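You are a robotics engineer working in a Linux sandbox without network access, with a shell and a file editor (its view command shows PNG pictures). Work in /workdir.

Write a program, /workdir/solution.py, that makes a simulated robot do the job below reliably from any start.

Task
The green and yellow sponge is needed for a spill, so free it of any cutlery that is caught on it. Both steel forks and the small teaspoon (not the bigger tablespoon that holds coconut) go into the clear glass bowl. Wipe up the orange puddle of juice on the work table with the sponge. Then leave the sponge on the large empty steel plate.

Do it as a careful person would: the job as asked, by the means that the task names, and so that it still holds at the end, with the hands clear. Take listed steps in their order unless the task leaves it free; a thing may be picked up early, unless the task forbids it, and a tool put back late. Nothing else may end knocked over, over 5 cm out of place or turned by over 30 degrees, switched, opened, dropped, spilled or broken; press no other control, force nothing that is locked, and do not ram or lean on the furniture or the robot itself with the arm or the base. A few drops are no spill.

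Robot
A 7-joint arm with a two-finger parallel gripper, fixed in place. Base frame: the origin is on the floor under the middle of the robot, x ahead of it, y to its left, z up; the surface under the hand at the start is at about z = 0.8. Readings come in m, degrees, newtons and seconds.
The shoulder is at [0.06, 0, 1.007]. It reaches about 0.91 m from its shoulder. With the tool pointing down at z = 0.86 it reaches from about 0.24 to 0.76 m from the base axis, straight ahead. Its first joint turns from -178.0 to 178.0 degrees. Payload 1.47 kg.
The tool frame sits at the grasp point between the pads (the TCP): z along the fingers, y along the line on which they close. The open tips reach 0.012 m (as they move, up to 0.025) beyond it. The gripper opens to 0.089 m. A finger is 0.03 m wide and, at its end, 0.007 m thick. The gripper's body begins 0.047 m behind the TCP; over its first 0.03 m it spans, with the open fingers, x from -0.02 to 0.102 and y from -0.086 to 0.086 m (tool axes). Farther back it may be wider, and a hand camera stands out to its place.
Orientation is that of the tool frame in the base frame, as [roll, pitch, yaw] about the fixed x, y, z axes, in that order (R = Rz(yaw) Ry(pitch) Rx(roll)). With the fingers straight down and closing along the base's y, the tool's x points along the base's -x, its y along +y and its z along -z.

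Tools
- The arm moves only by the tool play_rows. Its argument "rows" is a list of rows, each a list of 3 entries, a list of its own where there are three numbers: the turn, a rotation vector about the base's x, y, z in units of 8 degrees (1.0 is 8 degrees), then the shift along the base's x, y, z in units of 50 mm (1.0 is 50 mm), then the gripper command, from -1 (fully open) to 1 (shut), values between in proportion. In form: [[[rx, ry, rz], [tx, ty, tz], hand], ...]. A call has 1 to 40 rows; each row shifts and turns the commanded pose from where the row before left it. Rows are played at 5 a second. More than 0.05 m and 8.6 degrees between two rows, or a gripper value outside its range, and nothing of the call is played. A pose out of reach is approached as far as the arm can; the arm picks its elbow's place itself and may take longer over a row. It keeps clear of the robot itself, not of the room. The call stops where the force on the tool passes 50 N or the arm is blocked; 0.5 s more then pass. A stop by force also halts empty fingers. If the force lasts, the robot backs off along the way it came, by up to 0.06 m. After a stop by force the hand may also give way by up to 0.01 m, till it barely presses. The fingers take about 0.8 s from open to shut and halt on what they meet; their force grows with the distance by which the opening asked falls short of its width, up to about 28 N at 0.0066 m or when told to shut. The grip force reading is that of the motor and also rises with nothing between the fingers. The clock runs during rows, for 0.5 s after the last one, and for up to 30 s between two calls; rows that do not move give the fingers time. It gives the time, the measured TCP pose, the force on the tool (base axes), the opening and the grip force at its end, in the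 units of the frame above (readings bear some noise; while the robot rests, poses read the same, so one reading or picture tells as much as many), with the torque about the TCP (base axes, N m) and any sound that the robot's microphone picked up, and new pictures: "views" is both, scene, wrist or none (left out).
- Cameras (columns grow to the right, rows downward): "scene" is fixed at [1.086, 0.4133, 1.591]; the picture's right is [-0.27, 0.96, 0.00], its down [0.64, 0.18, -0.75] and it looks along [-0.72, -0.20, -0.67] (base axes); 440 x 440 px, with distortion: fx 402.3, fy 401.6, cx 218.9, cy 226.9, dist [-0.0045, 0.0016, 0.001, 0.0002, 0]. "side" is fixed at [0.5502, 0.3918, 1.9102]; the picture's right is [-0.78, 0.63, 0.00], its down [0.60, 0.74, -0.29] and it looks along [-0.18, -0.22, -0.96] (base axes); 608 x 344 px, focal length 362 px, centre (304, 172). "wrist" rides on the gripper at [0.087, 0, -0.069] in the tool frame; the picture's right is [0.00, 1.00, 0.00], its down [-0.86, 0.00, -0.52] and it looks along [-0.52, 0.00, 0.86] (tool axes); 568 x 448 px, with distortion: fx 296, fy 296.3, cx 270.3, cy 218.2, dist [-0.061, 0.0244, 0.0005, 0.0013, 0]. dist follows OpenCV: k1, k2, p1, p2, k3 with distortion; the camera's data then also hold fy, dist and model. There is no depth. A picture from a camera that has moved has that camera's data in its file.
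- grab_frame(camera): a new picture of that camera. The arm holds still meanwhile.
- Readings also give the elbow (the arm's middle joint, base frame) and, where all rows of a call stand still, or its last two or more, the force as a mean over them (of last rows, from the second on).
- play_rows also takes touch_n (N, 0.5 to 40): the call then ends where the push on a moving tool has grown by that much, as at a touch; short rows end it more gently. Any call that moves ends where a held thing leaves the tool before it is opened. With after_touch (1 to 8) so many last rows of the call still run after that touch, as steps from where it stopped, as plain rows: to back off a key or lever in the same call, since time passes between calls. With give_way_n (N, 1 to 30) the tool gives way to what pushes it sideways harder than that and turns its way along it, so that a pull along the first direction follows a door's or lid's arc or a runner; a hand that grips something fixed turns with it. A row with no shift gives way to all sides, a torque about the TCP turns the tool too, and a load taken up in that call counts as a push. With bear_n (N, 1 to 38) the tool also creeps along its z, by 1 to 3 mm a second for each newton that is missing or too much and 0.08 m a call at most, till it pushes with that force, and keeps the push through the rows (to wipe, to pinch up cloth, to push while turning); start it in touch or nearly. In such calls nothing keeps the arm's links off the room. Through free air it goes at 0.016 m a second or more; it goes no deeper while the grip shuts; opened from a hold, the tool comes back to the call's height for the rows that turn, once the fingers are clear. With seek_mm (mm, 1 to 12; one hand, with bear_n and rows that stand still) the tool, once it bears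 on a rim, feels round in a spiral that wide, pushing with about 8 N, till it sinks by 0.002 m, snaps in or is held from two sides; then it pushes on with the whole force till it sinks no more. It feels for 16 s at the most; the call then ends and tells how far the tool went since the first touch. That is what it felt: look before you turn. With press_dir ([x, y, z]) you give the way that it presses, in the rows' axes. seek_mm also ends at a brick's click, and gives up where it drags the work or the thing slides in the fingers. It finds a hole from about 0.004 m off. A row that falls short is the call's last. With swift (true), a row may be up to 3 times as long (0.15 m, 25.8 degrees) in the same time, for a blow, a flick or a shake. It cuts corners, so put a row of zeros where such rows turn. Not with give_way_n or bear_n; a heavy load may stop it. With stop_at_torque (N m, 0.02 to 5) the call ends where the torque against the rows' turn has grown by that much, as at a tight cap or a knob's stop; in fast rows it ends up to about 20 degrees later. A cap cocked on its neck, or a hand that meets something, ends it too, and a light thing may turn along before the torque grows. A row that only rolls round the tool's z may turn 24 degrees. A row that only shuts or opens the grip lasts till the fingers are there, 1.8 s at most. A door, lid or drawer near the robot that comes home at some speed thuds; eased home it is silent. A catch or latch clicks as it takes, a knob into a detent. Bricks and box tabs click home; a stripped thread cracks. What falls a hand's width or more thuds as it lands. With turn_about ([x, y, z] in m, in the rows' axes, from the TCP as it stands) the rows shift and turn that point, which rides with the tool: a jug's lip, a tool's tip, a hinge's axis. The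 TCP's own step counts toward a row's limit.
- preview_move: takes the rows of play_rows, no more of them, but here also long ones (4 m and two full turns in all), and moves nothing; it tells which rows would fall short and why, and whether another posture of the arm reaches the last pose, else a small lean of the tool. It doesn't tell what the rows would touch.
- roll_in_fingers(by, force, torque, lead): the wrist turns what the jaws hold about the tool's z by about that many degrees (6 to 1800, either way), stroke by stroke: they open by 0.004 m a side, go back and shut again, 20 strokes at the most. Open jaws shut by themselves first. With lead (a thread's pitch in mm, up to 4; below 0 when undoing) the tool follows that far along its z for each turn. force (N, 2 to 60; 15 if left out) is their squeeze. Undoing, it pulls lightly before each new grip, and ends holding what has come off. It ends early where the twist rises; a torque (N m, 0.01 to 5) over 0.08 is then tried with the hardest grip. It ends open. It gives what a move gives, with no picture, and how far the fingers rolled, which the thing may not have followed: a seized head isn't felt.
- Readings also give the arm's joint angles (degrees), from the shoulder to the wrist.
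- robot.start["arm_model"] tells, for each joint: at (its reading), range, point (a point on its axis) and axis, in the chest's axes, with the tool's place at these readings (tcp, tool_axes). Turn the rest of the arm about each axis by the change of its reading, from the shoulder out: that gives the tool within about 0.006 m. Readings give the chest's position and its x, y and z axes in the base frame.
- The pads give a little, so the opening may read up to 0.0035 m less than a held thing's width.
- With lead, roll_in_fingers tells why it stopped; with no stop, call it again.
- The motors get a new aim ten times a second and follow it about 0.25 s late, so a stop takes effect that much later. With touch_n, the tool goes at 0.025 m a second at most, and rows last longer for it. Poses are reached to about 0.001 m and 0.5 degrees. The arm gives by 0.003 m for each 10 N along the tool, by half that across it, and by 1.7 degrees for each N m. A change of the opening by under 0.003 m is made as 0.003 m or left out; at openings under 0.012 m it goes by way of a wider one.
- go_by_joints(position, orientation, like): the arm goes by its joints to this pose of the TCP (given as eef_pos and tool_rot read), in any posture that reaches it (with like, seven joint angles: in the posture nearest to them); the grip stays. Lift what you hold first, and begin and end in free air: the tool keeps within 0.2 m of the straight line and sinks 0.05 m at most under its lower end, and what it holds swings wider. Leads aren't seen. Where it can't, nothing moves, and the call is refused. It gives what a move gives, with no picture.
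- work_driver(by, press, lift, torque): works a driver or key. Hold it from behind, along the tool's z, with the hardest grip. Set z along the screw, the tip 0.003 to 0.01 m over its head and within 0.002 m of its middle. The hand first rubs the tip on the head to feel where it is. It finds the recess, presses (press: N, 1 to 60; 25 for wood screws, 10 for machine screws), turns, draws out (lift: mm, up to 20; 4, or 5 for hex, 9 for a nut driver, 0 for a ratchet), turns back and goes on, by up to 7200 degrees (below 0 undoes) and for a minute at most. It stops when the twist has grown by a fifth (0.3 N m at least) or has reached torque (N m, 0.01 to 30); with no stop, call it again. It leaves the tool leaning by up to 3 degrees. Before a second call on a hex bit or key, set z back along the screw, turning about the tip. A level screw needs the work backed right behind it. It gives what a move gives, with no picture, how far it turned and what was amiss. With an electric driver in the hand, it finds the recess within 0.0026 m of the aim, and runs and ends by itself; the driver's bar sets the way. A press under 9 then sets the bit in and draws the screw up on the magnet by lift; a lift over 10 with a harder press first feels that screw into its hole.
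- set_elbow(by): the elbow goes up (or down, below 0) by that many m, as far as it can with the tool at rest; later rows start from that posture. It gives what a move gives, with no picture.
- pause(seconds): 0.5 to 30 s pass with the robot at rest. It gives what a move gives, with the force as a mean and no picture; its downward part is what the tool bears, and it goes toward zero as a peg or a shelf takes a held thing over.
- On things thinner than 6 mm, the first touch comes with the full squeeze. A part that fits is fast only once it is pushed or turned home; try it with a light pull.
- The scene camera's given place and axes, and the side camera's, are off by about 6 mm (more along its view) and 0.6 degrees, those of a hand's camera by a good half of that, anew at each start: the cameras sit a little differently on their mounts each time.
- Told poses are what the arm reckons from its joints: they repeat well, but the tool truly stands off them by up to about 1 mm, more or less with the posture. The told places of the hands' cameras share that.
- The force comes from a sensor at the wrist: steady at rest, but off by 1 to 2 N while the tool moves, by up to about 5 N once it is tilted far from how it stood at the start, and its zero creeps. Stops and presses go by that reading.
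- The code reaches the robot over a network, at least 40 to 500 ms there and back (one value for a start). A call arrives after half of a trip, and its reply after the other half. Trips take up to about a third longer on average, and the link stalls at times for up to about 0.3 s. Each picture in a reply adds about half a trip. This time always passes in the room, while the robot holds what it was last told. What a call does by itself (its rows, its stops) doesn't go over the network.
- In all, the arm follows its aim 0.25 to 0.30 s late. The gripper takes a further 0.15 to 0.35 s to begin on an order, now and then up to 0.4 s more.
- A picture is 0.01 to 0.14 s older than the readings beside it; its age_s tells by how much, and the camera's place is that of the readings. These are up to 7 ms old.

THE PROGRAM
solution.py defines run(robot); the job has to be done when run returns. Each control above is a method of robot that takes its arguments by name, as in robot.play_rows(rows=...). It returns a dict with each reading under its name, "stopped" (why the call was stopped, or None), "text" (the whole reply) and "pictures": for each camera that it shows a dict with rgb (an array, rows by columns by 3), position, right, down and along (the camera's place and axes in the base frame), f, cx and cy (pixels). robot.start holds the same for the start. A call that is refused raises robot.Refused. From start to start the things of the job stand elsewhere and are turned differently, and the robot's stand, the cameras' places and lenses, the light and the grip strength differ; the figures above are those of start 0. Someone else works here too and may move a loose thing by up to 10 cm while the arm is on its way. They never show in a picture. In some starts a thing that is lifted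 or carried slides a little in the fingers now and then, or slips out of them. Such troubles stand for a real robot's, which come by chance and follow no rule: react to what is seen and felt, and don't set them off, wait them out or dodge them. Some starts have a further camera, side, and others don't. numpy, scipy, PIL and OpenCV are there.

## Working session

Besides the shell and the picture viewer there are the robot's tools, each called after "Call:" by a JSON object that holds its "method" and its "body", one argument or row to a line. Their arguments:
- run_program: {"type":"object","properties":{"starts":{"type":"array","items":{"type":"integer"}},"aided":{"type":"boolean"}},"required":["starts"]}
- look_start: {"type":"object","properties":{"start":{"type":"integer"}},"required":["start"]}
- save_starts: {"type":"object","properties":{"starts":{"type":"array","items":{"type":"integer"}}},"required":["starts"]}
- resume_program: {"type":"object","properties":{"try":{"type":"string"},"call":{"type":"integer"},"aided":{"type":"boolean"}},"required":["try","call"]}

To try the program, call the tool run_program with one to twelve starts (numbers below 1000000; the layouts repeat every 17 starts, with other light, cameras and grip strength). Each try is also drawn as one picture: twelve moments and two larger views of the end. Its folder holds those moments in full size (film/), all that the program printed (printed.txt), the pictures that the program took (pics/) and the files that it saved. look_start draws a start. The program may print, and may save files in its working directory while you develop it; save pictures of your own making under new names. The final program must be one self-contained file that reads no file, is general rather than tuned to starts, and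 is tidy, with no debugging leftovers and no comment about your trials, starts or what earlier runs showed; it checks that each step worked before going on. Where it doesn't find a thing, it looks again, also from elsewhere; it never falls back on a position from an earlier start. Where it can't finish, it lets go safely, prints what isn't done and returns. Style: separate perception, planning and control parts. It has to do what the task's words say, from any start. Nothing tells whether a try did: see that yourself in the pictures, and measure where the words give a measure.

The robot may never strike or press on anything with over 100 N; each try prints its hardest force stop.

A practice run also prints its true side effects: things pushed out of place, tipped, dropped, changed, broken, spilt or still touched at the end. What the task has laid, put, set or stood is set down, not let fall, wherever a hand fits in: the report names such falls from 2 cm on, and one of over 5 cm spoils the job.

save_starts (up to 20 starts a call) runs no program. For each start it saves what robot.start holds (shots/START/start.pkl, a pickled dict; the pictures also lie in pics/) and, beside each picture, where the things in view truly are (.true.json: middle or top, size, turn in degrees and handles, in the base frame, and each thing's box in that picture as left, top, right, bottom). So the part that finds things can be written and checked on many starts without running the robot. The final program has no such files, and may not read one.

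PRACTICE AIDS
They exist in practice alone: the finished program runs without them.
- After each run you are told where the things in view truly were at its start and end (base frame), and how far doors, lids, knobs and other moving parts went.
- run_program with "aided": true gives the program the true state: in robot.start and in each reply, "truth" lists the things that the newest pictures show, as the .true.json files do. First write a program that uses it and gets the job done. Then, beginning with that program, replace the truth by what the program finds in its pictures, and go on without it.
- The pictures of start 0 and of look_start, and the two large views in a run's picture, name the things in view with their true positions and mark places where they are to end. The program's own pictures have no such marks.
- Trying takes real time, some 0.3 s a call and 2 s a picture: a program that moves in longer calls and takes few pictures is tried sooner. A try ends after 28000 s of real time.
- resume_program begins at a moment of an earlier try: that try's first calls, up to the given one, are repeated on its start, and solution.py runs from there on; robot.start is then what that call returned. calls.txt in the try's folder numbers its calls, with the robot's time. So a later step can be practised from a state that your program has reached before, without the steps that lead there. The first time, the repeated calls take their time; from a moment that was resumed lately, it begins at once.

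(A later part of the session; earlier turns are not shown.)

```bash
cd /workdir; cat src/c_edges.py src/d_colour.py
```

```text
# ======================================================================================
# Perception: things known by their outline
# ======================================================================================

EDGE_DIRECTIONS = 12
ALL_YAWS = np.arange(0, 360, 3)
DISH_FIT = 0.27
OPPONENT_COLOURS = np.array([[1 / 3, 1 / 3, 1 / 3], [1.0, 0.0, -1.0], [-0.7, 1.4, -0.7]], np.float32)


def edge_strength(rgb, cell):
    """For each direction, how much an edge across it stands out from its surroundings (about 0 to 1)."""
    colours = blur(rgb @ OPPONENT_COLOURS.T, 0.6)
    dx, dy = (cv2.Sobel(colours, cv2.CV_32F, *order, ksize=1) for order in ((1, 0), (0, 1)))
    offsets = np.moveaxis(np.indices((13, 13))[::-1] - 6, 0, -1)
    length = min(0.003 / cell, 3.0)
    layers = []
    for k in range(EDGE_DIRECTIONS):
        normal, tangent = (unit(180 * k / EDGE_DIRECTIONS + turn)[:2] for turn in (0, 90))
        streak = np.exp(-0.5 * ((offsets @ normal / 0.5) ** 2 + (offsets @ tangent / length) ** 2))
        step = cv2.filter2D(cv2.addWeighted(dx, normal[0], dy, normal[1], 0), -1, streak / streak.sum())
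        size = np.sqrt(cv2.transform(step * step, np.ones((1, 3))))
        span = int(0.04 / cell) | 1
        usual = cv2.blur(size, (span, span)) + 2
        layers.append((size - usual) / (size + usual))
    return 2 * np.array(layers)


class Edges:
    """Edges of several views on one grid, for any height."""
    LEVEL = 0.004

    def __init__(self, views, grid):
        self.views, self.grid, self.levels = views, grid, {}

    def at(self, z):
        level = round((z - TABLE_Z) / self.LEVEL)
        if level not in self.levels:
            self.levels[level] = fuse(self.views, self.grid, TABLE_Z + level * self.LEVEL,
                                      lambda rgb: edge_strength(rgb, self.grid.cell), EDGE_DIRECTIONS)
        return self.levels[level]

    def fit(self, outline, base, yaw):
        """How well the outline fits, for each cell as its middle, on a support at height base."""
        rows, columns = self.grid.shape
        score = np.zeros((rows, columns), np.float32)
        turn = yaw - self.grid.yaw
        shifts = np.rint(outline.marks[:, :2] @ level_axes(turn)[:2, :2] / self.grid.cell)
        for (du, dv), (_, _, height, normal, weight) in zip(shifts.astype(int), outline.marks):
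            if abs(du) < columns and abs(dv) < rows:
                layer = self.at(base + height)[round((normal + turn) * EDGE_DIRECTIONS / 180) % EDGE_DIRECTIONS]
                target = score[max(-dv, 0):rows - max(dv, 0), max(-du, 0):columns - max(du, 0)]
                cv2.scaleAdd(layer[max(dv, 0):rows + min(dv, 0), max(du, 0):columns + min(du, 0)], weight, target, target)
        return score / np.maximum(outline.marks[:, 4], 0).sum()

    def search(self, outline, base, yaws=(0.0,), count=1, spacing=0.03, allowed=None):
        """The best (score, place, yaw) of an outline, at most one within each spacing."""
        best = np.full(self.grid.shape, -1, np.float32)
        best_yaw = np.zeros(self.grid.shape, np.float32)
        for yaw in yaws:
            score = self.fit(outline, base, yaw)
            best_yaw[score > best] = yaw
            np.maximum(best, score, best)
        if allowed is not None:
            best[~allowed] = -1
        found = []
        for _ in range(count):
            _, score, _, cell = cv2.minMaxLoc(best)
            found.append((score, at_height(self.grid.to_world(cell), base), float(best_yaw[cell[::-1]])))
            cv2.circle(best, cell, int(spacing / self.grid.cell), -1, -1)
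        return found


def find_dish(edges, dish, allowed=None):
    """The dish's place on the table, or None."""
    score, place, _ = edges.search(dish.outline, TABLE_Z, allowed=allowed)[0]
    seen = np.any([view.sees(place + dish.outline.points) for view in edges.views], axis=0).mean()
    return place if score > DISH_FIT * max(seen, 0.5) else None


def face_up(kind):
    return [kind.face_up]


def any_way_up(kind):
    """The shapes of a piece that may have tumbled."""
    return [kind.face_up, *kind.tumbled]


def leaning(kind):
    """The shapes of a piece at rest in the bowl: on its bottom, head down or up, or tumbled on top of others."""
    return ([kind.face_up.sloped(slope) for slope in (kind.rest_slope - 3, kind.rest_slope - 12, -kind.rest_slope)]
            + [outline.sloped(kind.rest_slope - 7) for outline in kind.tumbled])


def match_cutlery(edges, kind, shapes, base, yaws, allowed, count=1):
    """The best fits of each shape of a kind, good or not."""
    return [Piece(kind, outline, place, yaw, score) for outline in shapes(kind)
            for score, place, yaw in edges.search(outline, base, yaws, count, 0.015, allowed)]


def best_of(pieces):
    return max(pieces, key=lambda piece: piece.evidence)


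def refit(piece, views, reach, turn, shapes=None, cell=0.001):
    """The best fit of this kind of piece within reach and turn of where it is thought to lie."""
    grid = Grid(piece.place, (0.25 + 2 * reach, 0.08 + 2 * reach), cell, piece.yaw)
    offsets = np.abs((grid.points(piece.place[2]) - piece.place) @ level_axes(piece.yaw).T)
    allowed = (offsets[..., 0] <= reach) & (offsets[..., 1] <= min(reach, 0.014))
    return best_of(match_cutlery(Edges(views, grid), piece.kind, shapes or (lambda kind: [piece.outline]),
                                 piece.place[2], piece.yaw + np.linspace(-turn, turn, 13), allowed))


def stands_out(piece, view):
    """By how many grey levels the handle differs more from its two sides than they do from each other."""
    line = np.array([piece.spot(along) for along in np.linspace(-0.42, 0.05, 16) * piece.kind.length])
    sides = line + np.multiply.outer([-0.011, -0.002, 0.0, 0.002, 0.011], unit(piece.yaw + 90))[:, None]
    left, *middle, right = sample(view.rgb, view.project(sides)) @ OPPONENT_COLOURS.T
    detour = np.linalg.norm(middle - left, axis=-1) + np.linalg.norm(middle - right, axis=-1)
    return np.median((detour.max(0) / 2 - np.linalg.norm(left - right, axis=-1)) * view.sees(line))


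def is_credible(piece, views):
    nearest = sorted(views, key=lambda view: apart(view.place, piece.place) - view.sees(piece.points).mean())[:2]
    return (piece.score > piece.kind.least_fit + piece.outline.doubt
            and any(stands_out(piece, view) > 4 for view in nearest))


def head_fit(piece, views):
    marks = piece.outline.marks
    return refit(replace(piece, outline=Outline(marks[marks[:, 0] > 0.14 * piece.kind.length])), views, 0.002, 0.5).score


def identify(piece, views):
    """The piece, or the big spoon if that fits the same thing about as well; the head counts twice."""
    spoon = best_of([refit(replace(piece, kind=TABLESPOON, yaw=piece.yaw + turn), views, 0.04, 6, face_up, 0.0015)
                     for turn in (0, 180)])
    lead = piece.score - spoon.score + head_fit(piece, views) - head_fit(spoon, views)
    return piece if lead > 0.1 else spoon


def confirm(piece, view):
    """The piece as a new view shows it, or None if it is not there."""
    piece = refit(piece, [view], 0.012, 9, any_way_up, 0.0015)
    return piece if piece.score > 0.8 * piece.kind.least_fit and identify(piece, [view]) is piece else None


def assign(candidates, wanted, taken=()):
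    """For the wanted kinds, the best candidates that explain different things."""
    kept, wanted = [], list(wanted)
    for piece in sorted(candidates, key=lambda piece: -piece.evidence):
        if piece.kind in wanted and not any(piece.coincides(other) for other in (*taken, *kept)):
            kept.append(piece)
            wanted.remove(piece.kind)
    return kept


def cutlery_candidates(edges, kinds, shapes, allowed, sponge):
    """Credible fits of these kinds in the allowed cells, on the table or on the sponge, or of the big spoon."""
    supports = [(edges, TABLE_Z, allowed)]
    if sponge is not None:
        top = Edges(edges.views, Grid(sponge.place, (0.33, 0.33), 0.0015))
        supports = [(edges, TABLE_Z, allowed & ~sponge.covers(edges.grid.points(TABLE_Z))),
                    (top, SPONGE_TOP - 0.004, sponge.covers(top.grid.points(SPONGE_TOP), 0.014))]
    pieces = []
    for kind in dict.fromkeys(kinds):
        hints = [piece for support, base, cells in supports
                 for piece in match_cutlery(support, kind, shapes, base, ALL_YAWS, cells, 4)]
        pieces += [refit(hint, edges.views, 0.006, 3, cell=0.0015)
                   for hint in assign(hints, [kind] * 5) if hint.score > 0.7 * kind.least_fit]
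    pieces = [piece for piece in pieces if is_credible(piece, edges.views)]
    return [identify(piece, edges.views) for piece in assign(pieces, [FORK, TEASPOON] * 5)]


def find_in_bowl(views, bowl, kind, stowed):
    """The best fit of one more piece of this kind in the bowl, or None."""
    edges = Edges(views, Grid(bowl, (0.3, 0.3), 0.0015))
    allowed = apart(edges.grid.points(0.0), bowl) < 0.055
    hints = match_cutlery(edges, kind, leaning, TABLE_Z + kind.rest_height, ALL_YAWS, allowed, 4)
    fits = [refit(hint, views, 0.004, 3) for hint in assign(hints, [kind] * 6, stowed)]
    sure = [piece for piece in fits if piece.score > kind.least_fit + 2 * piece.outline.doubt]
    return next(iter(assign(sure, [kind], stowed)), None)


# ======================================================================================
# Perception: things known by their colour
# ======================================================================================

SPONGE_FIT = 0.35
DROP_AREA = 0.005 ** 2


def colour_layers(rgb):
    return np.moveaxis(blur(rgb, 0.8), -1, 0)


def is_green(red, green, blue):
    return np.minimum(green - red, green - blue) > 0.04 * (red + green + blue + 30)


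def is_yellow(red, green, blue):
    return (np.minimum(red, green) - blue > 0.11 * (red + green + blue + 30)) & (np.abs(green - red) < 0.13 * red)


def find_sponge(views, grid):
    """The sponge by its top, green or (turned over) yellow, or None."""
    for is_face in (is_green, is_yellow):
        face = is_face(*fuse(views, grid, SPONGE_TOP, colour_layers, 3)).astype(np.float32)
        near = Grid(grid.to_world(cv2.minMaxLoc(blur(face, 0.02 / grid.cell))[3]), (0.16, 0.16), 0.001)
        face = is_face(*fuse(views, near, SPONGE_TOP, colour_layers, 3)).astype(np.float32)
        whole, points, fits = morph(face, cv2.MORPH_CLOSE, 14), near.points(SPONGE_TOP), []
        for yaw in range(0, 180, 2):
            model = Sponge(points[80, 80], yaw, 1.0)
            top, surround = model.covers(points[20:-20, 20:-20]), model.covers(points[20:-20, 20:-20], 0.008)
            _, score, _, cell = cv2.minMaxLoc(cv2.filter2D(whole, -1, (2.0 * top - surround) / top.sum(),
                                                           borderType=cv2.BORDER_CONSTANT))
            fits.append((score, yaw, cell))
        score, yaw, cell = max(fits)
        if score > SPONGE_FIT:
            sponge = Sponge(at_height(near.to_world(cell), SPONGE_TOP), yaw, 1.0)
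            return replace(sponge, bare=face[sponge.covers(points, -0.006)].mean())
    return None


def shows_sponge(view):
    """Whether the sponge fills the gap between the fingers."""
    spots = view.tool[0].to_base(lattice(np.linspace(-0.015, 0.015, 7), np.linspace(-0.01, 0.01, 5), [0.003]))
    colours = sample(view.rgb, view.project(spots)).T
    return (is_green(*colours) | is_yellow(*colours)).mean() > 0.6


def find_puddle(views, grid):
    """The cells of the one wide, evenly orange patch on the table, or None."""
    colours = fuse(views, grid, TABLE_Z, colour_layers, 3)
    red, green, blue = colours
    hue = (green - blue) / np.maximum(red - blue, 1)
    glow = (red - blue) * ((hue > 0.3) & (hue < 0.72) & (red - blue > 0.2 * (red + blue)))
    _, least, _, (column, row) = cv2.minMaxLoc(morph(glow.astype(np.float32), cv2.MORPH_ERODE, 0.016 / grid.cell))
    if least < 35:
        return None
    labels, _ = ndimage.label(morph(resembles(colours, colours[:, row, column], 0.16), cv2.MORPH_OPEN, 0.004 / grid.cell))
    return ndimage.binary_fill_holes(labels == labels[row, column]) if labels[row, column] else None


def resembles(colours, colour, tolerance):
    """Where the colour layers are like this colour: in brightness within the tolerance, closer in tint."""
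    ratio = np.log((colours + 5) / (np.reshape(colour, (3, 1, 1)) + 5))
    return (np.abs(ratio.mean(0)) < tolerance) & (np.abs(ratio - ratio.mean(0)).max(0) < tolerance / 2)


class Spill:
    """The puddle's cells, with the colours in and around it, as seen before wiping."""

    def __init__(self, views, grid, cells):
        self.grid, self.cells = grid, cells
        self.colours = fuse(views, grid, TABLE_Z, colour_layers, 3)
        self.points = grid.points(TABLE_Z)[cells][::5]
        self.middle = self.points.mean(0)

    def widened(self, margin):
        return morph(self.cells, cv2.MORPH_DILATE, margin / self.grid.cell)

    def left_in(self, view):
        """The points that are still nearer to the juice's orange than to the table's brown, if more than a drop."""
        colours = fuse([view], self.grid, TABLE_Z, colour_layers, 3)
        around = self.widened(0.03) & ~self.widened(0.01) & colours.any(0) & self.colours.any(0)
        colours *= np.median((self.colours[:, around] + 1) / (colours[:, around] + 1), axis=1).reshape(3, 1, 1)
        old, new = (red - blue for red, _, blue in (self.colours, colours))
        wet = (new > (np.median(old[self.cells]) + np.median(old[around])) / 2) & self.widened(0.003)
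        wet = morph(wet, cv2.MORPH_OPEN, 0.002 / self.grid.cell)
        return self.grid.points(TABLE_Z)[wet & (wet.sum() * self.grid.cell ** 2 > DROP_AREA)][::5]


def find_spill(views, place):
    grid = Grid(place, (0.22, 0.22), 0.001)
    cells = find_puddle(views, grid)
    return None if cells is None else Spill(views, grid, cells)
```

```bash
cd /workdir; cat src/e_terrain.py
```

```text
# ======================================================================================
# Perception: what stands in the hand's way
# ======================================================================================

def table_evidence(views, grid):
    """For each view, the cells where it shows the bare table, and those where something hides it."""
    shots = [view.from_above(grid, TABLE_Z) for view in views]
    slopes = [np.gradient(grain(rgb, 0.9, 5.0))[::-1] for rgb, _ in shots]
    valid = [morph(valid, cv2.MORPH_ERODE, 4) for _, valid in shots]
    best = np.full((len(views), *grid.shape), -np.inf, np.float32)
    for i, j in itertools.combinations(range(len(views)), 2):
        shared, baseline = valid[i] & valid[j], grid.axes @ (views[j].place - views[i].place)[:2]
        if shared.any() and np.linalg.norm(baseline) > 0.06:
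            du, dv = (baseline / np.linalg.norm(baseline)).tolist()
            a, b = (np.tanh((slopes[k][0] * du + slopes[k][1] * dv) / 2) for k in (i, j))
            likeness = blur(a * b, 3.5) / np.sqrt(blur(a * a, 3.5) * blur(b * b, 3.5) + 1e-4)
            best[[i, j]] = np.maximum(best[[i, j]], np.where(shared, likeness, -np.inf))
    bare = np.array([morph(layer > 0.55, cv2.MORPH_OPEN, 3) for layer in best])
    table = np.zeros(grid.shape, np.uint8)
    if bare.any():
        cv2.fillConvexPoly(table, cv2.convexHull(cv2.findNonZero(bare.any(0).astype(np.uint8))), 1)
    return bare, ~bare & np.isfinite(best) & (table > 0)


class Terrain:
    """The heights of all that stands around a place."""

    def __init__(self, centre):
        self.centre = centre
        self.grid = Grid(centre, (0.48, 0.48), 0.003)
        self.points = self.grid.points(TABLE_Z)
        self.heights = np.full(self.grid.shape, TABLE_Z, np.float32)
        self.widened = {}

    def carve(self, views):
        """Take as solid what hides the table in two views and is seen through in none."""
        table = Grid(self.centre, (0.8, 0.8), 0.002)
        bare, hidden = (layers.astype(np.float32) for layers in table_evidence(views, table))
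        for z in TABLE_Z + np.arange(0.01, 0.19, 0.01):
            votes = np.zeros(self.grid.shape, np.float32)
            for view, view_bare, view_hidden in zip(views, bare, hidden):
                stretch = (view.place[2] - TABLE_Z) / (view.place[2] - z)
                cells = table.to_cells(view.place + (self.points - view.place) * stretch)
                votes += sample(view_hidden - 100 * view_bare, cells)
            self.heights[morph(votes > 1.5, cv2.MORPH_OPEN, 1)] = z

    def near(self, points, margin):
        """The cells within the margin of any of these points."""
        cells = np.zeros(self.grid.shape, np.uint8)
        for cell in np.rint(self.grid.to_cells(points)).astype(int).tolist():
            cv2.circle(cells, cell, round(margin / self.grid.cell), 1, -1)
        return cells > 0

    def clear(self, points):
        """Forget what was carved around things whose shape is known."""
        self.heights[self.near(points, 0.024)] = TABLE_Z

    def put_dish(self, dish, place):
        radius = apart(self.points, place)
        self.heights[radius < dish.radius] = TABLE_Z + np.interp(radius[radius < dish.radius], *dish.face.T)

    def put_sponge(self, sponge):
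        self.heights[sponge.covers(self.points)] = SPONGE_TOP

    def put_piece(self, points):
        """Add a piece of cutlery by the points of its outline."""
        for point in points:
            spot = self.near([point], 0.005)
            self.heights[spot] = np.maximum(self.heights[spot], point[2] + 0.004)

    def intrusion(self, points, margin=0.0):
        """How deep the deepest of these points (last but one axis) lies in things widened by the margin."""
        if margin not in self.widened:
            operation = cv2.MORPH_DILATE if margin > 0 else cv2.MORPH_ERODE
            self.widened[margin] = morph(self.heights, operation, abs(margin) / self.grid.cell)
        return (sample(self.widened[margin], self.grid.to_cells(points), TABLE_Z) - points[..., 2]).max(-1)


# ======================================================================================
# Perception: what is known of the table
# ======================================================================================

class Scene:
    """The last known places of the things of the job."""
    CLOSE_RANGE = 0.18

    def __init__(self):
        self.dishes = {BOWL: None, PLATE: None}
        self.sponge = None
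        self.puddle = None
        self.loose = []
        self.stowed = []
        self.tablespoon = []
        self.first_seen = []
        self.survey_views = []
        self.surveyed_points = np.empty((0, 3))

    def missing(self, besides=()):
        """The kinds of cutlery that are not in the bowl, nor among these pieces."""
        kinds = [FORK, FORK, TEASPOON]
        for piece in (*self.stowed, *besides):
            kinds.remove(piece.kind)
        return kinds

    def next_piece(self):
        """What lies on the sponge comes first; then what has been moved, as it may lie on top of another."""
        def urgency(piece):
            moved = not any(piece.coincides(other) for other in self.first_seen)
            return piece.is_on_sponge, moved, piece.kind.length, piece.score

        return max(self.loose, key=urgency)

    def note_dish(self, dish, place):
        """What lies in the bowl goes where the bowl goes."""
        if dish is BOWL and self.stowed:
            self.stowed = [replace(piece, place=piece.place + place - self.dishes[BOWL]) for piece in self.stowed]
        self.dishes[dish] = place

    def note_survey(self, views, grid):
        self.loose, self.tablespoon = [], []
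        self.note(views, grid, np.ones(grid.shape, bool), face_up if not self.survey_views else any_way_up)
        self.survey_views, self.surveyed_points = views, self.known_points()
        self.first_seen = self.first_seen or list(self.loose)

    def note_close_look(self, views, place):
        self.loose = [piece for piece in self.loose if apart(piece.place, place) > self.CLOSE_RANGE - 0.02]
        grid = Grid(place, (0.58, 0.58), 0.0015)
        self.note(views, grid, apart(grid.points(TABLE_Z), place) < self.CLOSE_RANGE, any_way_up)

    def note(self, views, grid, allowed, shapes):
        """Take in all that these views show of the allowed cells."""
        edges, table = Edges(views, grid), grid.points(TABLE_Z)
        for dish in self.dishes:
            place = find_dish(edges, dish, allowed)
            if place is not None:
                self.note_dish(dish, place)
        sponge = find_sponge(views, grid)
        if any(grid.value_at(allowed, seen.place) for seen in (sponge, self.sponge) if seen is not None):
            self.sponge = sponge
        if self.puddle is None:
            wet = find_puddle(views, grid)
            self.puddle = None if wet is None else table[wet]
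        if self.missing(besides=self.loose):
            reachable = (apart(table, SHOULDER) > 0.15) & (apart(table, SHOULDER) < 0.87)
            self.note_cutlery(edges, allowed & reachable, shapes, sponge)

    def note_cutlery(self, edges, allowed, shapes, sponge):
        """Look for the pieces whose place is not known; none can lie under the bowl's foot."""
        wanted, bowl = self.missing(besides=self.loose), self.dishes[BOWL]
        if bowl is not None:
            allowed = allowed & (apart(edges.grid.points(TABLE_Z), bowl) > 0.07)
        candidates = [piece for piece in cutlery_candidates(edges, wanted, shapes, allowed, sponge)
                      if bowl is None or apart(piece.points, bowl).min() > BOWL.face[0, 0]]
        known = [replace(piece, score=np.inf) for piece in self.tablespoon]
        found = assign(known + candidates, [*wanted, TABLESPOON], taken=self.loose + self.stowed)
        self.tablespoon = [piece for piece in found if piece.kind is TABLESPOON]
        self.loose += [piece for piece in found if piece.kind is not TABLESPOON]

    def known_points(self):
        """Points all over the things whose shape is known."""
        things = [dish.points(place) for dish, place in self.dishes.items() if place is not None]
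        things += [thing.points for thing in (self.sponge, *self.loose, *self.stowed) if thing is not None]
        return np.vstack([np.empty((0, 3)), *things])

    def terrain(self, centre, views, leaving_out=None):
        """What stands around a place: the known things but one, and whatever else the views show."""
        terrain = Terrain(centre)
        if views:
            terrain.carve(views)
            terrain.clear(np.vstack([self.surveyed_points, self.known_points()]))
        for dish, place in self.dishes.items():
            if place is not None:
                terrain.put_dish(dish, place)
        if self.sponge is not None and self.sponge is not leaving_out:
            terrain.put_sponge(self.sponge)
        for piece in self.loose + self.stowed:
            if piece is not leaving_out:
                terrain.put_piece(piece.points)
        return terrain
```

```bash
cd /workdir; cat src/f_plan.py src/g_control.py
```

```text
# ======================================================================================
# Planning
# ======================================================================================

CRUISE_Z = 1.02
LOOK_OPENING = 0.026
PINCH_OPENING = 0.017
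RELEASE_OPENING = 0.022
SPONGE_SQUEEZE = 0.045


def in_reach(pose):
    """A rough test by the place of the wrist."""
    outward = unit(azimuth(pose.place))
    wrist = pose.backed(0.247).place - 0.076 * outward - SHOULDER
    return np.linalg.norm(wrist) < 0.633 and wrist @ outward > 0.1


def within_reach(pose):
    """The nearest pose further in or further out that the arm reaches."""
    outward = unit(azimuth(pose.place))
    options = (pose.shifted(shift * outward) for shift in sorted(np.arange(-30, 31) / 100, key=abs))
    return next((option for option in options if in_reach(option)), pose)


def aloft(pose):
    """The pose backed along the fingers until it is above all things."""
    return within_reach(pose.backed(max(CRUISE_Z - pose.place[2], 0) / -pose.axes[2, 2]))


def at_ease(pose):
    """A high pose in the middle of the arm's range, on the same side."""
    return Pose(from_shoulder(azimuth(pose.place), 0.45, CRUISE_Z + 0.1), azimuth(pose.place))


def between(start, goal, step, turn):
    """Poses from start to goal, both included, on a sweep about the shoulder."""
    ends = np.array([[azimuth(pose.place), apart(pose.place, SHOULDER), pose.place[2], pose.heading, pose.pitch,
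                      pose.roll] for pose in (start, goal)])
    change = ends[1] - ends[0]
    length = np.linalg.norm([np.radians(change[0]) * ends[:, 1].max(), *change[1:3]])
    count = int(max(1, np.ceil(length / step), np.ceil(np.linalg.norm(change[3:]) / turn)))
    return [Pose(from_shoulder(*values[:3]), *values[3:]) for values in np.linspace(*ends, count + 1)]


def route(start, goal):
    """Stops on the way between two high poses: the arm swings and turns at the smaller radius."""
    radii = [apart(pose.place, SHOULDER) for pose in (start, goal)]
    goal = replace(goal, heading=azimuth(goal.place) + wrap(goal.heading - azimuth(goal.place)))
    if apart(start.place, goal.place) < 0.12 and abs(start.heading - goal.heading) < 45:
        return [goal]
    radius = np.clip(min(radii), 0.36, 0.58)
    return [replace(pose, place=from_shoulder(azimuth(pose.place), radius, max(pose.place[2], CRUISE_Z)))
            for pose in (start, goal)] + [goal]


def survey_stations(middle, number):
    """Looks straight down over the table; each further survey looks from other places."""
    offsets = np.array([-60, -45, -28, -12, 4, 20, 36, 50]) + (0, 8, -8)[number % 3]
    radii = [(0.38, 0.56), (0.62, 0.33), (0.46, 0.65)][number % 3]
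    return [Pose(from_shoulder(middle + offset, radii[k % 2], 1.17), middle + offset, CAMERA_DOWN_PITCH)
            for k, offset in enumerate(offsets)]


def overhead(place, turns=(0, 60, -60, 90, -90), height=0.34):
    """A look straight down at a place, which the fingers do not hide."""
    options = [Pose(place, heading, CAMERA_DOWN_PITCH).bringing(
        CAMERA_ON_TOOL, at_height(place - 0.06 * unit(heading), TABLE_Z + height))
        for heading in azimuth(place) + np.array(turns)]
    return next((option for option in options if in_reach(option)), within_reach(options[0]))


def flanks(piece):
    """Looks straight down on both sides of a piece, which show how close its tall neighbours stand."""
    ahead = piece.place + 0.05 * unit(azimuth(piece.place))
    return [overhead(ahead + across * unit(piece.yaw + 90), turns=[0]) for across in (-0.06, 0.06)]


def past_the_sponge(place):
    """A look down at a place over the front edge of the held sponge."""
    heading = azimuth(place) + 60
    return within_reach(Pose(at_height(place - 0.045 * unit(heading), CRUISE_Z), heading))


def crowding(terrain, pose, hand, floor):
    """A cost for the hand coming close to, or into, anything above the floor on its way in to a pose."""
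    points = np.vstack([pose.backed(distance).to_base(hand) for distance in (0.0, 0.03, 0.06)])
    points[:, 2] = np.maximum(points[:, 2], floor + 0.005)
    costs = {0.012: 1.5, 0.003: 4.0, -0.006: 4.0, -0.015: 4.0}
    return sum(cost for margin, cost in costs.items() if terrain.intrusion(points, margin) > 0)


@dataclass(frozen=True)
class Pinch:
    """A way to take a piece: how far toward its head, and how the hand is turned and leaned to it."""
    along: float
    turn: float
    pitch: float
    roll: float

    def pose(self, piece):
        """The pose where the finger tips, about to shut, just touch what the piece lies on."""
        tips = np.vstack([finger_tiers(PINCH_OPENING, side)[0] for side in (-1, 1)])
        pose = Pose(piece.spot(self.along), piece.yaw + self.turn, self.pitch, self.roll)
        return pose.backed((pose.to_base(tips)[:, 2].min() - piece.place[2]) / pose.axes[2, 2])

    def awkwardness(self, piece):
        """Upright is best, and at the neck, which stands highest and is where the piece balances."""
        shallow = abs(self.roll) * (piece.spot(self.along - 0.015)[2] < piece.place[2] + 0.008)
        return (abs(self.along + 0.003) / 0.01 + 2.5 * (self.turn == 0) + abs(self.pitch) / 8 + (self.pitch < 0)
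                + abs(self.roll) / 5 + shallow / 3)


PLAIN_PINCH = Pinch(-0.003, 180, 0, 0)


def is_hemmed_in(piece, terrain):
    return crowding(terrain, PLAIN_PINCH.pose(piece), hand_points(LOOK_OPENING), piece.place[2]) > 2


def plan_pinches(piece, terrain, failed):
    """Ways to take a piece, the best first; after failed ones, room counts for more."""
    hand, ranked = hand_points(LOOK_OPENING), []
    offsets = [along for along in (-0.003, -0.016, -0.03, -0.045) if along > -0.25 * piece.kind.length]
    for way in itertools.product(offsets, (180, 0), (0, 12, -12, 22, -22, 32), (0, 9, -9, 17, -17)):
        pinch = Pinch(*way)
        pose = pinch.pose(piece)
        if in_reach(pose) and in_reach(pose.backed(0.11)):
            room = (1 + len(failed)) * crowding(terrain, pose, hand, piece.place[2])
            ranked.append((pinch.awkwardness(piece) + room + 3 * failed.count(pinch), pinch))
    return [pinch for _, pinch in sorted(ranked, key=lambda entry: entry[0])]


def plan_shove(piece, sponge):
    """The ends of a stroke with shut fingers that moves the sponge off a piece on the table, if it is too close."""
    fingers = PLAIN_PINCH.pose(piece).to_base(np.vstack([finger_tiers(LOOK_OPENING, side)[2] for side in (-1, 1)]))
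    if sponge is None or piece.is_on_sponge or not sponge.covers(fingers, 0.002).any():
        return None
    away = unit(piece.yaw + 90) * np.sign(unit(piece.yaw + 90) @ (sponge.place - piece.place))
    side = sponge.place + ((sponge.points - sponge.place) @ away).min() * away
    heading = azimuth(side) + wrap(piece.yaw - azimuth(side), 180)
    start = Pose(at_height(side - 0.014 * away, TABLE_Z + 0.018 + tip_reach(0.0)), heading)
    return start, start.shifted(0.036 * away)


def plan_into_bowl(kind, held, level_pitch, bowl, terrain, shunned):
    """Poses that lay a held piece deep in the bowl, if possible not at a shunned heading; the best first."""
    hand, middle, ranked = hand_points(RELEASE_OPENING), (held.min(0) + held.max(0)) / 2, []
    for turn, less in itertools.product(range(-180, 180, 20), (0, 8, 16)):
        heading = azimuth(bowl) + turn
        pose = Pose(bowl, heading, level_pitch + kind.rest_slope - less).bringing(middle, bowl)
        shifts = lattice(np.arange(0, 0.05, 0.004), np.arange(-2, 3) * 0.012, [0.0]) @ level_axes(heading)
        rises = np.maximum(terrain.intrusion(shifts[:, None] + pose.to_base(held)),
                           terrain.intrusion(shifts[:, None] + pose.to_base(hand), 0.006))
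        pose = pose.shifted(shifts[rises.argmin()] + rises.min() * UP)
        if in_reach(pose) and in_reach(pose.shifted(0.13 * UP)):
            tried = sum(abs(wrap(heading - other)) < 35 for other in shunned)
            ranked.append((rises.min() + abs(turn) / 30000 + max(pose.pitch - 40, 0) / 1500 + 0.03 * tried, pose))
    return [pose for _, pose in sorted(ranked, key=lambda entry: entry[0])]


def laid_piece(piece, pose, held, pinch):
    """The held piece as it lies when let go at this pose."""
    slope = (pose.pitch - pinch.pitch) * (1 if pinch.turn else -1)
    laid = replace(piece, outline=piece.outline.sloped(slope), yaw=pose.heading - pinch.turn)
    return replace(laid, place=laid.place + pose.to_base(held).mean(0) - laid.points.mean(0))


def sponge_grip(sponge, turn, along=0.0):
    return Pose(at_height(sponge.place + along * unit(sponge.yaw), SPONGE_TOP + 0.002), sponge.yaw + turn)


def plan_sponge_grips(sponge, terrain):
    """Ways (turn, along) to take the sponge across its width, the best first."""
    def cost(way):
        pose = sponge_grip(sponge, *way)
        return (crowding(terrain, pose, hand_points(FULLY_OPEN), TABLE_Z + 0.01) + 200 * abs(way[1])
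                + abs(wrap(pose.heading - azimuth(pose.place))) / 180)

    return sorted(itertools.product((0, 180), (0.0, -0.015, 0.015)), key=cost)


def plan_wipe(wet, held, terrain):
    """Corners of a path to and fro over the wet points that keeps the held sponge off other things."""
    body, options = np.vstack([held, hand_points(SPONGE_SQUEEZE)]), []
    for turn in range(-90, 91, 15):
        heading = azimuth(wet.mean(0)) + turn
        axes = level_axes(heading)
        local = wet @ axes.T
        middle, half = (local.max(0) + local.min(0)) / 2, (local.max(0) - local.min(0)) / 2
        length, width = max(half[0] + 0.01, 0.035), max(half[1] - 0.01, 0.01)
        corners, swept = [], np.zeros(len(wet), bool)
        for number, across in enumerate(np.linspace(-width, width, int(np.ceil(width / 0.0125)) + 1)):
            lane = middle + lattice(np.linspace(-length, length, 15) * (-1) ** number, [across], [0.0])
            poses = [Pose(at_height(spot, SPONGE_TOP + 0.006), heading) for spot in lane @ axes]
            free = [k for k, pose in enumerate(poses) if terrain.intrusion(pose.to_base(body), 0.012) < 0]
            if len(free) > 3 and free[-1] - free[0] == len(free) - 1:
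                corners += [poses[free[0]], poses[free[-1]]]
                swept |= (np.abs(local[:, None, :2] - lane[free, :2]) < (0.015, 0.015)).all(2).any(1)
        if corners and all(in_reach(pose) for pose in corners):
            options.append((swept.mean() - 0.004 * len(corners) - half[1], corners))
    return max(options, key=lambda option: option[0])[1] if options else []


def plan_onto_plate(held, plate, terrain):
    """Poses that set the held sponge on the plate, the best first."""
    hand, ranked = hand_points(0.08), []
    bottom = np.array([*held[:, :2].mean(0), held[:, 2].max()])
    for inset, pitch, turn in itertools.product((0.0, 0.015, 0.03), (0, 10, 20), (0, 45, -45, 90, -90)):
        spot = plate - inset * unit(azimuth(plate)) + PLATE.face[0, 1] * UP
        pose = Pose(plate, azimuth(plate) + turn, pitch).bringing(bottom, spot)
        if in_reach(pose) and in_reach(pose.backed(0.06)):
            ranked.append((100 * inset + pitch / 2 + abs(turn) / 180 + crowding(terrain, pose, hand, TABLE_Z + 0.02), pose))
    return [pose for _, pose in sorted(ranked, key=lambda entry: entry[0])]


# ======================================================================================
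# Control
# ======================================================================================

class Setback(Exception):
    """A step did not work; it may after a new look."""


class FellShort(Setback):
    """The arm did not get to a pose in its present posture."""


class Arm:
    """Moves the hand, and knows its pose and what it holds."""

    def __init__(self, robot):
        self.robot, self.reading = robot, robot.start
        self.finger_command = float(np.clip(1 - 2 * self.reading["width"] / FULLY_OPEN, -1, 1))
        self.mounting = None
        self.held = None

    @property
    def pose(self):
        """The hand's pose; its heading counts whole turns as the last joint does."""
        axes = Rotation.from_euler("xyz", self.reading["tool_rot"], degrees=True).as_matrix()
        pose = Pose.from_axes(self.reading["eef_pos"], axes)
        by_joint = azimuth(pose.place) - self.reading["joint angles"][6]
        return replace(pose, heading=by_joint + wrap(pose.heading - by_joint))

    @property
    def tips_z(self):
        tips = [finger_tiers(self.reading["width"], side)[0] for side in (-1, 1)]
        return self.pose.to_base(np.vstack(tips))[:, 2].min()

    @property
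    def is_gripping(self):
        return self.reading["width"] > 0.0012 and self.reading["grip_force"] > 2.5

    def rows(self, path):
        return [[(Rotation.from_matrix(b.axes @ a.axes.T).as_rotvec(degrees=True) / 8).tolist(),
                 ((b.place - a.place) / 0.05).tolist(), self.finger_command] for a, b in zip(path, path[1:])]

    def path(self, goals, step):
        path = [self.pose]
        for goal in goals:
            path += between(path[-1], goal, step, 7.0)[1:]
        return path

    def play(self, path, **options):
        """Follow a path; tell whether a touch that was asked for ended it."""
        rows = self.rows(path)
        for first in range(0, len(rows), 40):
            self.reading = self.robot.play_rows(rows=rows[first:first + 40], **options)
            stop, aim = self.reading["stopped"], path[min(first + 40, len(rows))]
            if self.held is not None and not self.is_gripping:
                raise Setback("what the hand held has slipped out")
            if stop and "touch_n" in options and "changed by" in stop:
                return True
            if stop:
                raise Setback(f"the arm was stopped: {stop}")
            if apart(self.pose.place, aim.place) > 0.012 or abs(wrap(self.pose.heading - aim.heading)) > 6:
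                raise FellShort("the arm fell short of a pose")
        return False

    def move(self, goal, step=0.025, **options):
        """Go to a pose nearby, turning the short way."""
        heading = self.pose.heading + wrap(goal.heading - self.pose.heading)
        return self.play(self.path([replace(goal, heading=heading)], step), **options)

    def feel_down(self, goal, step, force):
        """Go toward a pose until the hand touches something; tell whether it did."""
        return self.move(goal, step, touch_n=force)

    def rise(self):
        if self.pose.place[2] < CRUISE_Z - 0.01:
            self.move(within_reach(self.pose.at_height(CRUISE_Z)))

    def withdraw(self):
        """Back out along the fingers, then go up."""
        if self.pose.place[2] < CRUISE_Z - 0.05:
            self.move(self.pose.backed(0.04), 0.012)
        self.rise()

    def fly(self, stops):
        """Go through high poses; if the arm falls short or its elbow swings out, go to the last by the joints."""
        with contextlib.suppress(FellShort):
            self.play(self.path(stops, 0.04 if self.held is None else 0.025))
            if abs(self.reading["joint angles"][2]) < 30:
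                return
        goal = stops[-1]
        if not (self.take_posture(goal) or self.take_posture(at_ease(self.pose)) and self.take_posture(goal)):
            raise FellShort("the arm finds no way to a pose")

    def travel(self, goal):
        """Go high over everything to a pose, or to the nearest one above it."""
        self.rise()
        self.fly(route(self.pose, aloft(goal)))

    def take_posture(self, goal):
        """Go to a high pose with the elbow up; tell whether the robot could."""
        orientation = Rotation.from_matrix(goal.axes).as_euler("xyz", degrees=True)
        like = [azimuth(goal.place), -30, 0, 120, 0, 60, azimuth(goal.place) - goal.heading]
        try:
            self.reading = self.robot.go_by_joints(position=goal.place.tolist(), orientation=orientation.tolist(),
                                                   like=like)
        except self.robot.Refused:
            return False
        return True

    def reaches(self, goal):
        """Ask the robot whether it can go to a low pose by the usual way."""
        stops = route(self.pose, aloft(goal))
        goal = replace(goal, heading=stops[-1].heading)
        path = [self.pose]
        for stop in (*stops, goal):
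            path += between(path[-1], stop, 0.1, 25.0)[1:]
        return "fall short" not in self.robot.preview_move(rows=self.rows(path))["text"]

    def grip(self, width):
        self.finger_command = float(np.clip(1 - 2 * width / FULLY_OPEN, -1, 1))
        self.reading = self.robot.play_rows(rows=[[[0, 0, 0], [0, 0, 0], self.finger_command]] * 2)

    def release(self, width):
        self.held = None
        self.grip(width)

    def rub(self, corners, force):
        """Slide along these corners, bearing down with this force."""
        for corner in corners:
            self.move(corner.at_height(self.pose.place[2]), 0.008, bear_n=force)

    def look(self):
        picture = self.robot.grab_frame(camera="wrist")["pictures"]["wrist"]
        return View(picture, (self.pose, self.reading["width"], self.held), self.mounting)

    def look_from(self, pose):
        """Look from this pose, or from as near to it as the arm gets."""
        with contextlib.suppress(FellShort):
            self.travel(pose)
        return self.look()
```

```bash
cd /workdir; cat src/h_job.py
```

```text
# ======================================================================================
# The job
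# ======================================================================================

class Hopeless(Exception):
    """A step cannot be done, and trying again will not help."""


class Job:
    SURVEYS = 4
    WIPES = 6
    ATTEMPTS = 14

    def __init__(self, robot):
        self.robot, self.arm, self.scene = robot, Arm(robot), Scene()
        self.surveys = 0
        self.focus = None           # where the last step went on, to be looked at after a setback
        self.taken_at = None        # the pose at which the held thing was taken
        self.failed_pinches = []
        self.spill = None           # the puddle before the first wipe
        self.wipes = 0

    # ---- looking ----

    def survey(self):
        """Look over the whole table, starting from where the start pictures show the sponge."""
        if self.surveys == self.SURVEYS:
            raise Hopeless("it was not found anywhere on the table")
        fixed = [View(picture) for name, picture in self.robot.start["pictures"].items() if name == "scene"]
        hint = self.scene.sponge or find_sponge(fixed, Grid(SHOULDER + (0.3, 0, 0), (0.8, 1.4), 0.003))
        middle = azimuth(self.robot.start["eef_pos"] if hint is None else hint.place)
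        stations = survey_stations(middle, self.surveys)[::-1 if azimuth(self.arm.pose.place) > middle else 1]
        self.surveys += 1
        self.arm.rise()
        self.arm.grip(0.012)
        views = [self.arm.look_from(stations[0])]
        for station in stations[1:]:
            with contextlib.suppress(FellShort):
                self.arm.fly([station])
            views.append(self.arm.look())
        grid = Grid(from_shoulder(middle, 0.48, TABLE_Z), (0.9, 1.6), 0.002, middle)
        if self.arm.mounting is None:
            self.arm.mounting = calibrate(views, grid)
        self.scene.note_survey(views, grid)

    def find(self, getter):
        """Survey the table until the scene knows a thing."""
        while getter() is None:
            self.survey()
        return getter()

    def look_around(self, place):
        views = [self.arm.look_from(overhead(place, [turn])) for turn in (-60, 60)]
        self.scene.note_close_look(views, place)
        return views

    def dish_shift(self, dish):
        """Look for a dish from where the hand is; tell how far it is from where it was, or None."""
        old = self.scene.dishes[dish]
        edges = Edges([self.arm.look()], Grid(old, (0.5, 0.5), 0.002))
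        place = find_dish(edges, dish, apart(edges.grid.points(TABLE_Z), old) < 0.14)
        if place is None:
            return None
        self.scene.note_dish(dish, place)
        return place - old

    def go_over(self, dish, plan):
        """Bring what is held above its planned pose in a dish that is seen to be there; give that pose."""
        for _ in range(4):
            pose = self.first_in_reach(plan(self.scene.dishes[dish]))
            self.arm.travel(pose.at_height(CRUISE_Z))
            shift = self.dish_shift(dish)
            if shift is None:
                self.look_around(self.scene.dishes[dish])
            elif np.linalg.norm(shift) < 0.015:
                return pose.shifted(shift)
        self.scene.dishes[dish] = None
        raise Setback(f"the {dish.name} is not where it was")

    def is_still_there(self, dish):
        shift = self.dish_shift(dish)
        return shift is not None and np.linalg.norm(shift) < 0.015

    def first_in_reach(self, options, pose_of=lambda pose: pose):
        for option in options[:15]:
            if self.arm.reaches(pose_of(option)):
                return option
        raise Setback("no pose for it is within reach")

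    # ---- cutlery ----

    def stow_cutlery(self):
        while self.scene.missing():
            self.find(lambda: self.scene.dishes[BOWL])
            if self.scene.loose:
                self.put_in_bowl(*self.pick_up(self.scene.next_piece()))
            else:
                self.seek_cutlery()

    def seek_cutlery(self):
        """Look for lost pieces in the bowl, then beside the sponge, then over the whole table."""
        if self.count_bowl():
            return
        if self.scene.sponge is not None:
            self.look_around(self.scene.sponge.place)
        if not self.scene.loose:
            self.survey()

    def pick_up(self, known):
        """Take a piece by its neck; give it as last seen, and the way it is held."""
        arm, self.focus = self.arm, known.place
        view = arm.look_from(overhead(known.place))
        piece = confirm(known, view)
        if piece is None:
            raise Setback(f"the {known.kind.name} is not where it was")
        self.make_room(piece)
        views = [*self.scene.survey_views, view]
        terrain = self.scene.terrain(piece.place, views, leaving_out=known)
        if is_hemmed_in(piece, terrain):
            views += [arm.look_from(pose) for pose in flanks(piece)]
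            terrain = self.scene.terrain(piece.place, views, leaving_out=known)
        pinch = self.first_in_reach(plan_pinches(piece, terrain, self.failed_pinches), lambda way: way.pose(piece))
        piece = self.straddle(piece, pinch)
        arm.grip(0.0)
        if not arm.is_gripping:
            self.failed_pinches.append(pinch)
            raise Setback(f"the fingers missed the {piece.kind.name}")
        self.scene.loose.remove(known)
        self.taken_at, self.focus, arm.held = arm.pose, None, arm.pose.to_tool(piece.points)
        arm.withdraw()
        return piece, pinch

    def make_room(self, piece):
        """Push the sponge aside if a piece has fallen so close to it that no finger fits between."""
        arm, stroke = self.arm, plan_shove(piece, self.scene.sponge)
        if stroke is not None:
            start, end = stroke
            arm.grip(0.0)
            arm.travel(start)
            arm.move(start.backed(0.04))
            if arm.feel_down(start, 0.003, 2.0):
                arm.move(arm.pose.backed(0.002))
            arm.move(end.at_height(arm.pose.place[2]), 0.004, touch_n=6.0)
            raise Setback("the sponge had to be pushed aside")

    def straddle(self, piece, pinch):
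        """Bring the finger tips down on both sides of a piece, just clear of what it lies on; give it as last seen."""
        arm = self.arm
        arm.grip(LOOK_OPENING)
        arm.travel(pinch.pose(piece))
        arm.move(pinch.pose(piece).backed(0.11))
        piece = self.follow(piece)
        arm.move(pinch.pose(piece).backed(0.1))
        if arm.feel_down(pinch.pose(piece).backed(0.018), 0.005, 3.5):
            self.failed_pinches.append(pinch)
            raise Setback(f"something is in the way of the {piece.kind.name}")
        piece = self.follow(piece)
        pose = pinch.pose(piece)
        arm.move(pose.backed(0.015), 0.005)
        arm.grip(PINCH_OPENING)
        arm.feel_down(pose.backed(TABLE_Z - piece.place[2] - 0.005), 0.001, 1.5)
        arm.move(arm.pose.backed(0.0015 if arm.tips_z > TABLE_Z + 0.015 else 0.0008))
        return piece

    def follow(self, piece):
        """Look again at a piece under the hand."""
        piece = refit(piece, [self.arm.look()], 0.008, 3)
        if piece.score < 0.45 * piece.kind.least_fit:
            raise Setback(f"the {piece.kind.name} has been moved")
        return piece

    def put_in_bowl(self, piece, pinch):
        arm = self.arm
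        shunned = [other.yaw + pinch.turn for other in self.scene.stowed]

        def plan(bowl):
            terrain = self.scene.terrain(bowl, self.scene.survey_views)
            return plan_into_bowl(piece.kind, arm.held, pinch.pitch, bowl, terrain, shunned)

        for slack in (0.015, 0.02, 0.025, 0.035):
            pose = self.go_over(BOWL, plan)
            arm.move(pose.shifted(0.1 * UP))
            if not arm.feel_down(pose.shifted(0.02 * UP), 0.005, 3.5):
                arm.feel_down(pose.shifted(-0.015 * UP), 0.002, 2.0)
            if self.is_still_there(BOWL) and arm.pose.place[2] < pose.place[2] + slack:
                break
            shunned.append(pose.heading)
            arm.rise()
        else:
            raise Setback(f"the {piece.kind.name} does not go down into the bowl")
        laid = laid_piece(piece, arm.pose, arm.held, pinch)
        self.failed_pinches, self.focus = [], self.scene.dishes[BOWL]
        arm.release(RELEASE_OPENING)
        arm.withdraw()
        self.check_bowl(laid)

    def check_bowl(self, laid):
        """See that a piece let go in the bowl has stayed there; if it is hidden, that it lies nowhere around."""
        scene = self.scene
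        seen = find_in_bowl([self.look_into_bowl()], scene.dishes[BOWL], laid.kind, scene.stowed)
        if seen is None:
            known = list(scene.loose)
            self.look_around(scene.dishes[BOWL])
            scene.loose = [piece for piece in scene.loose if any(piece.coincides(other) for other in known)
                           or confirm(piece, self.arm.look_from(overhead(piece.place)))]
        if laid.kind in scene.missing(besides=scene.loose):
            scene.stowed.append(seen or laid)

    def look_into_bowl(self):
        return self.arm.look_from(overhead(self.scene.dishes[BOWL], height=0.42))

    def count_bowl(self):
        """Take note of lost pieces that have fallen into the bowl; tell whether there were any."""
        scene, before, view = self.scene, len(self.scene.stowed), self.look_into_bowl()
        for kind in scene.missing(besides=scene.loose):
            seen = find_in_bowl([view], scene.dishes[BOWL], kind, scene.stowed)
            scene.stowed += [] if seen is None else [seen]
        return len(scene.stowed) > before

    # ---- sponge ----

    def take_sponge(self):
        arm = self.arm
        if arm.held is not None:
            return
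        known = self.find(lambda: self.scene.sponge)
        self.focus = known.place
        view = arm.look_from(overhead(known.place))
        sponge = self.follow_sponge(known, view, 0.02)
        if sponge.bare < 0.93:
            raise Setback("something still lies on the sponge")
        terrain = self.scene.terrain(sponge.place, [*self.scene.survey_views, view], leaving_out=known)
        way = self.first_in_reach(plan_sponge_grips(sponge, terrain), lambda way: sponge_grip(sponge, *way))
        arm.grip(FULLY_OPEN)
        arm.travel(sponge_grip(sponge, *way))
        arm.move(sponge_grip(sponge, *way).backed(0.06))
        sponge = self.follow_sponge(sponge, arm.look(), 0.01)
        arm.move(sponge_grip(sponge, *way).backed(0.035))
        if arm.feel_down(sponge_grip(sponge, *way), 0.005, 3.5):
            raise Setback("something is in the way of the sponge")
        sponge = self.follow_sponge(sponge, arm.look(), 0.012)
        arm.grip(SPONGE_SQUEEZE)
        if not arm.is_gripping:
            raise Setback("the fingers missed the sponge")
        self.scene.sponge = None
        self.taken_at, self.focus, arm.held = arm.pose, None, arm.pose.to_tool(sponge.points)
        arm.withdraw()
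        if not shows_sponge(arm.look()):
            raise Setback("what the hand holds is not the sponge")

    @staticmethod
    def follow_sponge(known, view, tolerance):
        sponge = find_sponge([view], Grid(known.place, (0.3, 0.3), 0.002))
        if sponge is None or apart(sponge.place, known.place) > tolerance:
            raise Setback("the sponge has been moved")
        return replace(sponge, yaw=known.yaw + wrap(sponge.yaw - known.yaw, 180))

    def wipe_juice(self):
        """Wipe over the whole puddle, then over what is seen to be left of it."""
        spill = self.spill = self.spill or self.study_spill()
        self.take_sponge()
        wet = spill.points
        for _ in range(2):
            self.wipe(wet)
            self.wipes += 1
            wet = spill.left_in(self.arm.look_from(past_the_sponge(spill.middle)))
            if len(wet) == 0:
                return
        if self.wipes >= self.WIPES:
            raise Hopeless("some juice does not come off")
        raise Setback("the sponge does not wipe well as it is held")

    def study_spill(self):
        """See the puddle from where it will be checked after wiping."""
        middle = self.find(lambda: self.scene.puddle).mean(0)
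        views = [self.arm.look_from(past_the_sponge(middle))]
        spill = find_spill(views, middle) or find_spill(self.scene.survey_views, middle)
        if spill is None:
            self.scene.puddle = None
            raise Setback("the puddle is not where it was seen")
        return spill

    def wipe(self, wet):
        arm = self.arm
        corners = plan_wipe(wet, arm.held, self.scene.terrain(wet.mean(0), views=[]))
        if not corners:
            raise Hopeless("there is no room for the sponge")
        arm.travel(corners[0])
        arm.move(corners[0].shifted(0.035 * UP))
        if not arm.feel_down(corners[0].shifted(-0.012 * UP), 0.002, 3.0) or arm.pose.place[2] > SPONGE_TOP + 0.02:
            raise Setback("the sponge did not come down on the table")
        arm.rub(corners[1:], 5.0)
        arm.withdraw()

    def park_sponge(self):
        arm = self.arm
        while not self.sponge_is_parked():
            self.find(lambda: self.scene.dishes[PLATE])
            self.take_sponge()
            for _ in range(4):
                pose = self.go_over(PLATE, lambda plate: plan_onto_plate(
                    arm.held, plate, self.scene.terrain(plate, self.scene.survey_views)))
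                arm.move(pose.shifted(0.05 * UP))
                arm.feel_down(pose.shifted(-0.015 * UP), 0.003, 2.5)
                if self.is_still_there(PLATE) and arm.pose.place[2] < pose.place[2] + 0.018:
                    break
                arm.rise()
            else:
                raise Setback("the sponge does not go down on the plate")
            self.focus = self.scene.dishes[PLATE]
            arm.release(0.08)
            arm.withdraw()
            arm.travel(overhead(self.focus))
            self.scene.note_close_look([arm.look()], self.focus)
            if not self.sponge_is_parked():
                raise Setback("the sponge is not seen on the plate")

    def sponge_is_parked(self):
        sponge, plate = self.scene.sponge, self.scene.dishes[PLATE]
        return sponge is not None and plate is not None and apart(sponge.points, plate).max() < PLATE.radius

    # ---- setbacks ----

    def let_go(self):
        """Set down what is held where it was taken, and get clear."""
        arm = self.arm
        if arm.held is not None and arm.is_gripping:
            self.focus = self.taken_at.place
            arm.travel(self.taken_at)
            arm.move(self.taken_at.backed(0.05))
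            arm.feel_down(self.taken_at.at_height(TABLE_Z + 0.02), 0.002, 3.0)
        if self.focus is None:
            self.focus = arm.pose.place
        if arm.is_gripping:
            arm.release(FULLY_OPEN if arm.reading["width"] > LOOK_OPENING else LOOK_OPENING)
        arm.held = None
        arm.withdraw()

    def recover(self):
        """Get clear, and look afresh at where the trouble was."""
        self.let_go()
        self.look_around(self.focus)
        bowl = self.scene.dishes[BOWL]
        if bowl is not None and apart(bowl, self.focus) < Scene.CLOSE_RANGE and self.scene.missing(self.scene.loose):
            self.count_bowl()
        self.focus = None

    def persist(self, step):
        """Do a step, looking again after each setback; give what went wrong if it stays undone."""
        trouble = None
        for _ in range(self.ATTEMPTS):
            try:
                if trouble is not None:
                    self.recover()
                step()
                return None
            except (Setback, self.robot.Refused) as error:
                trouble = error
            except Hopeless as error:
                return error
        return trouble

    def attempt(self, step):
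        """Persist with a step; if it stays undone, let go safely and give the reason."""
        trouble = self.persist(step)
        if trouble is not None:
            self.persist(self.let_go)
        return trouble


def run(robot):
    job = Job(robot)
    cutlery = job.attempt(job.stow_cutlery)
    juice = job.attempt(job.wipe_juice)
    sponge = job.attempt(job.park_sponge)
    if job.scene.loose:
        cutlery = job.attempt(job.stow_cutlery)
    for trouble, aim in ((cutlery, "put the forks and the teaspoon into the bowl"), (juice, "wipe up the juice"),
                         (sponge, "leave the sponge on the plate")):
        if trouble is not None:
            print(f"Not done: {aim} ({trouble}).")
```

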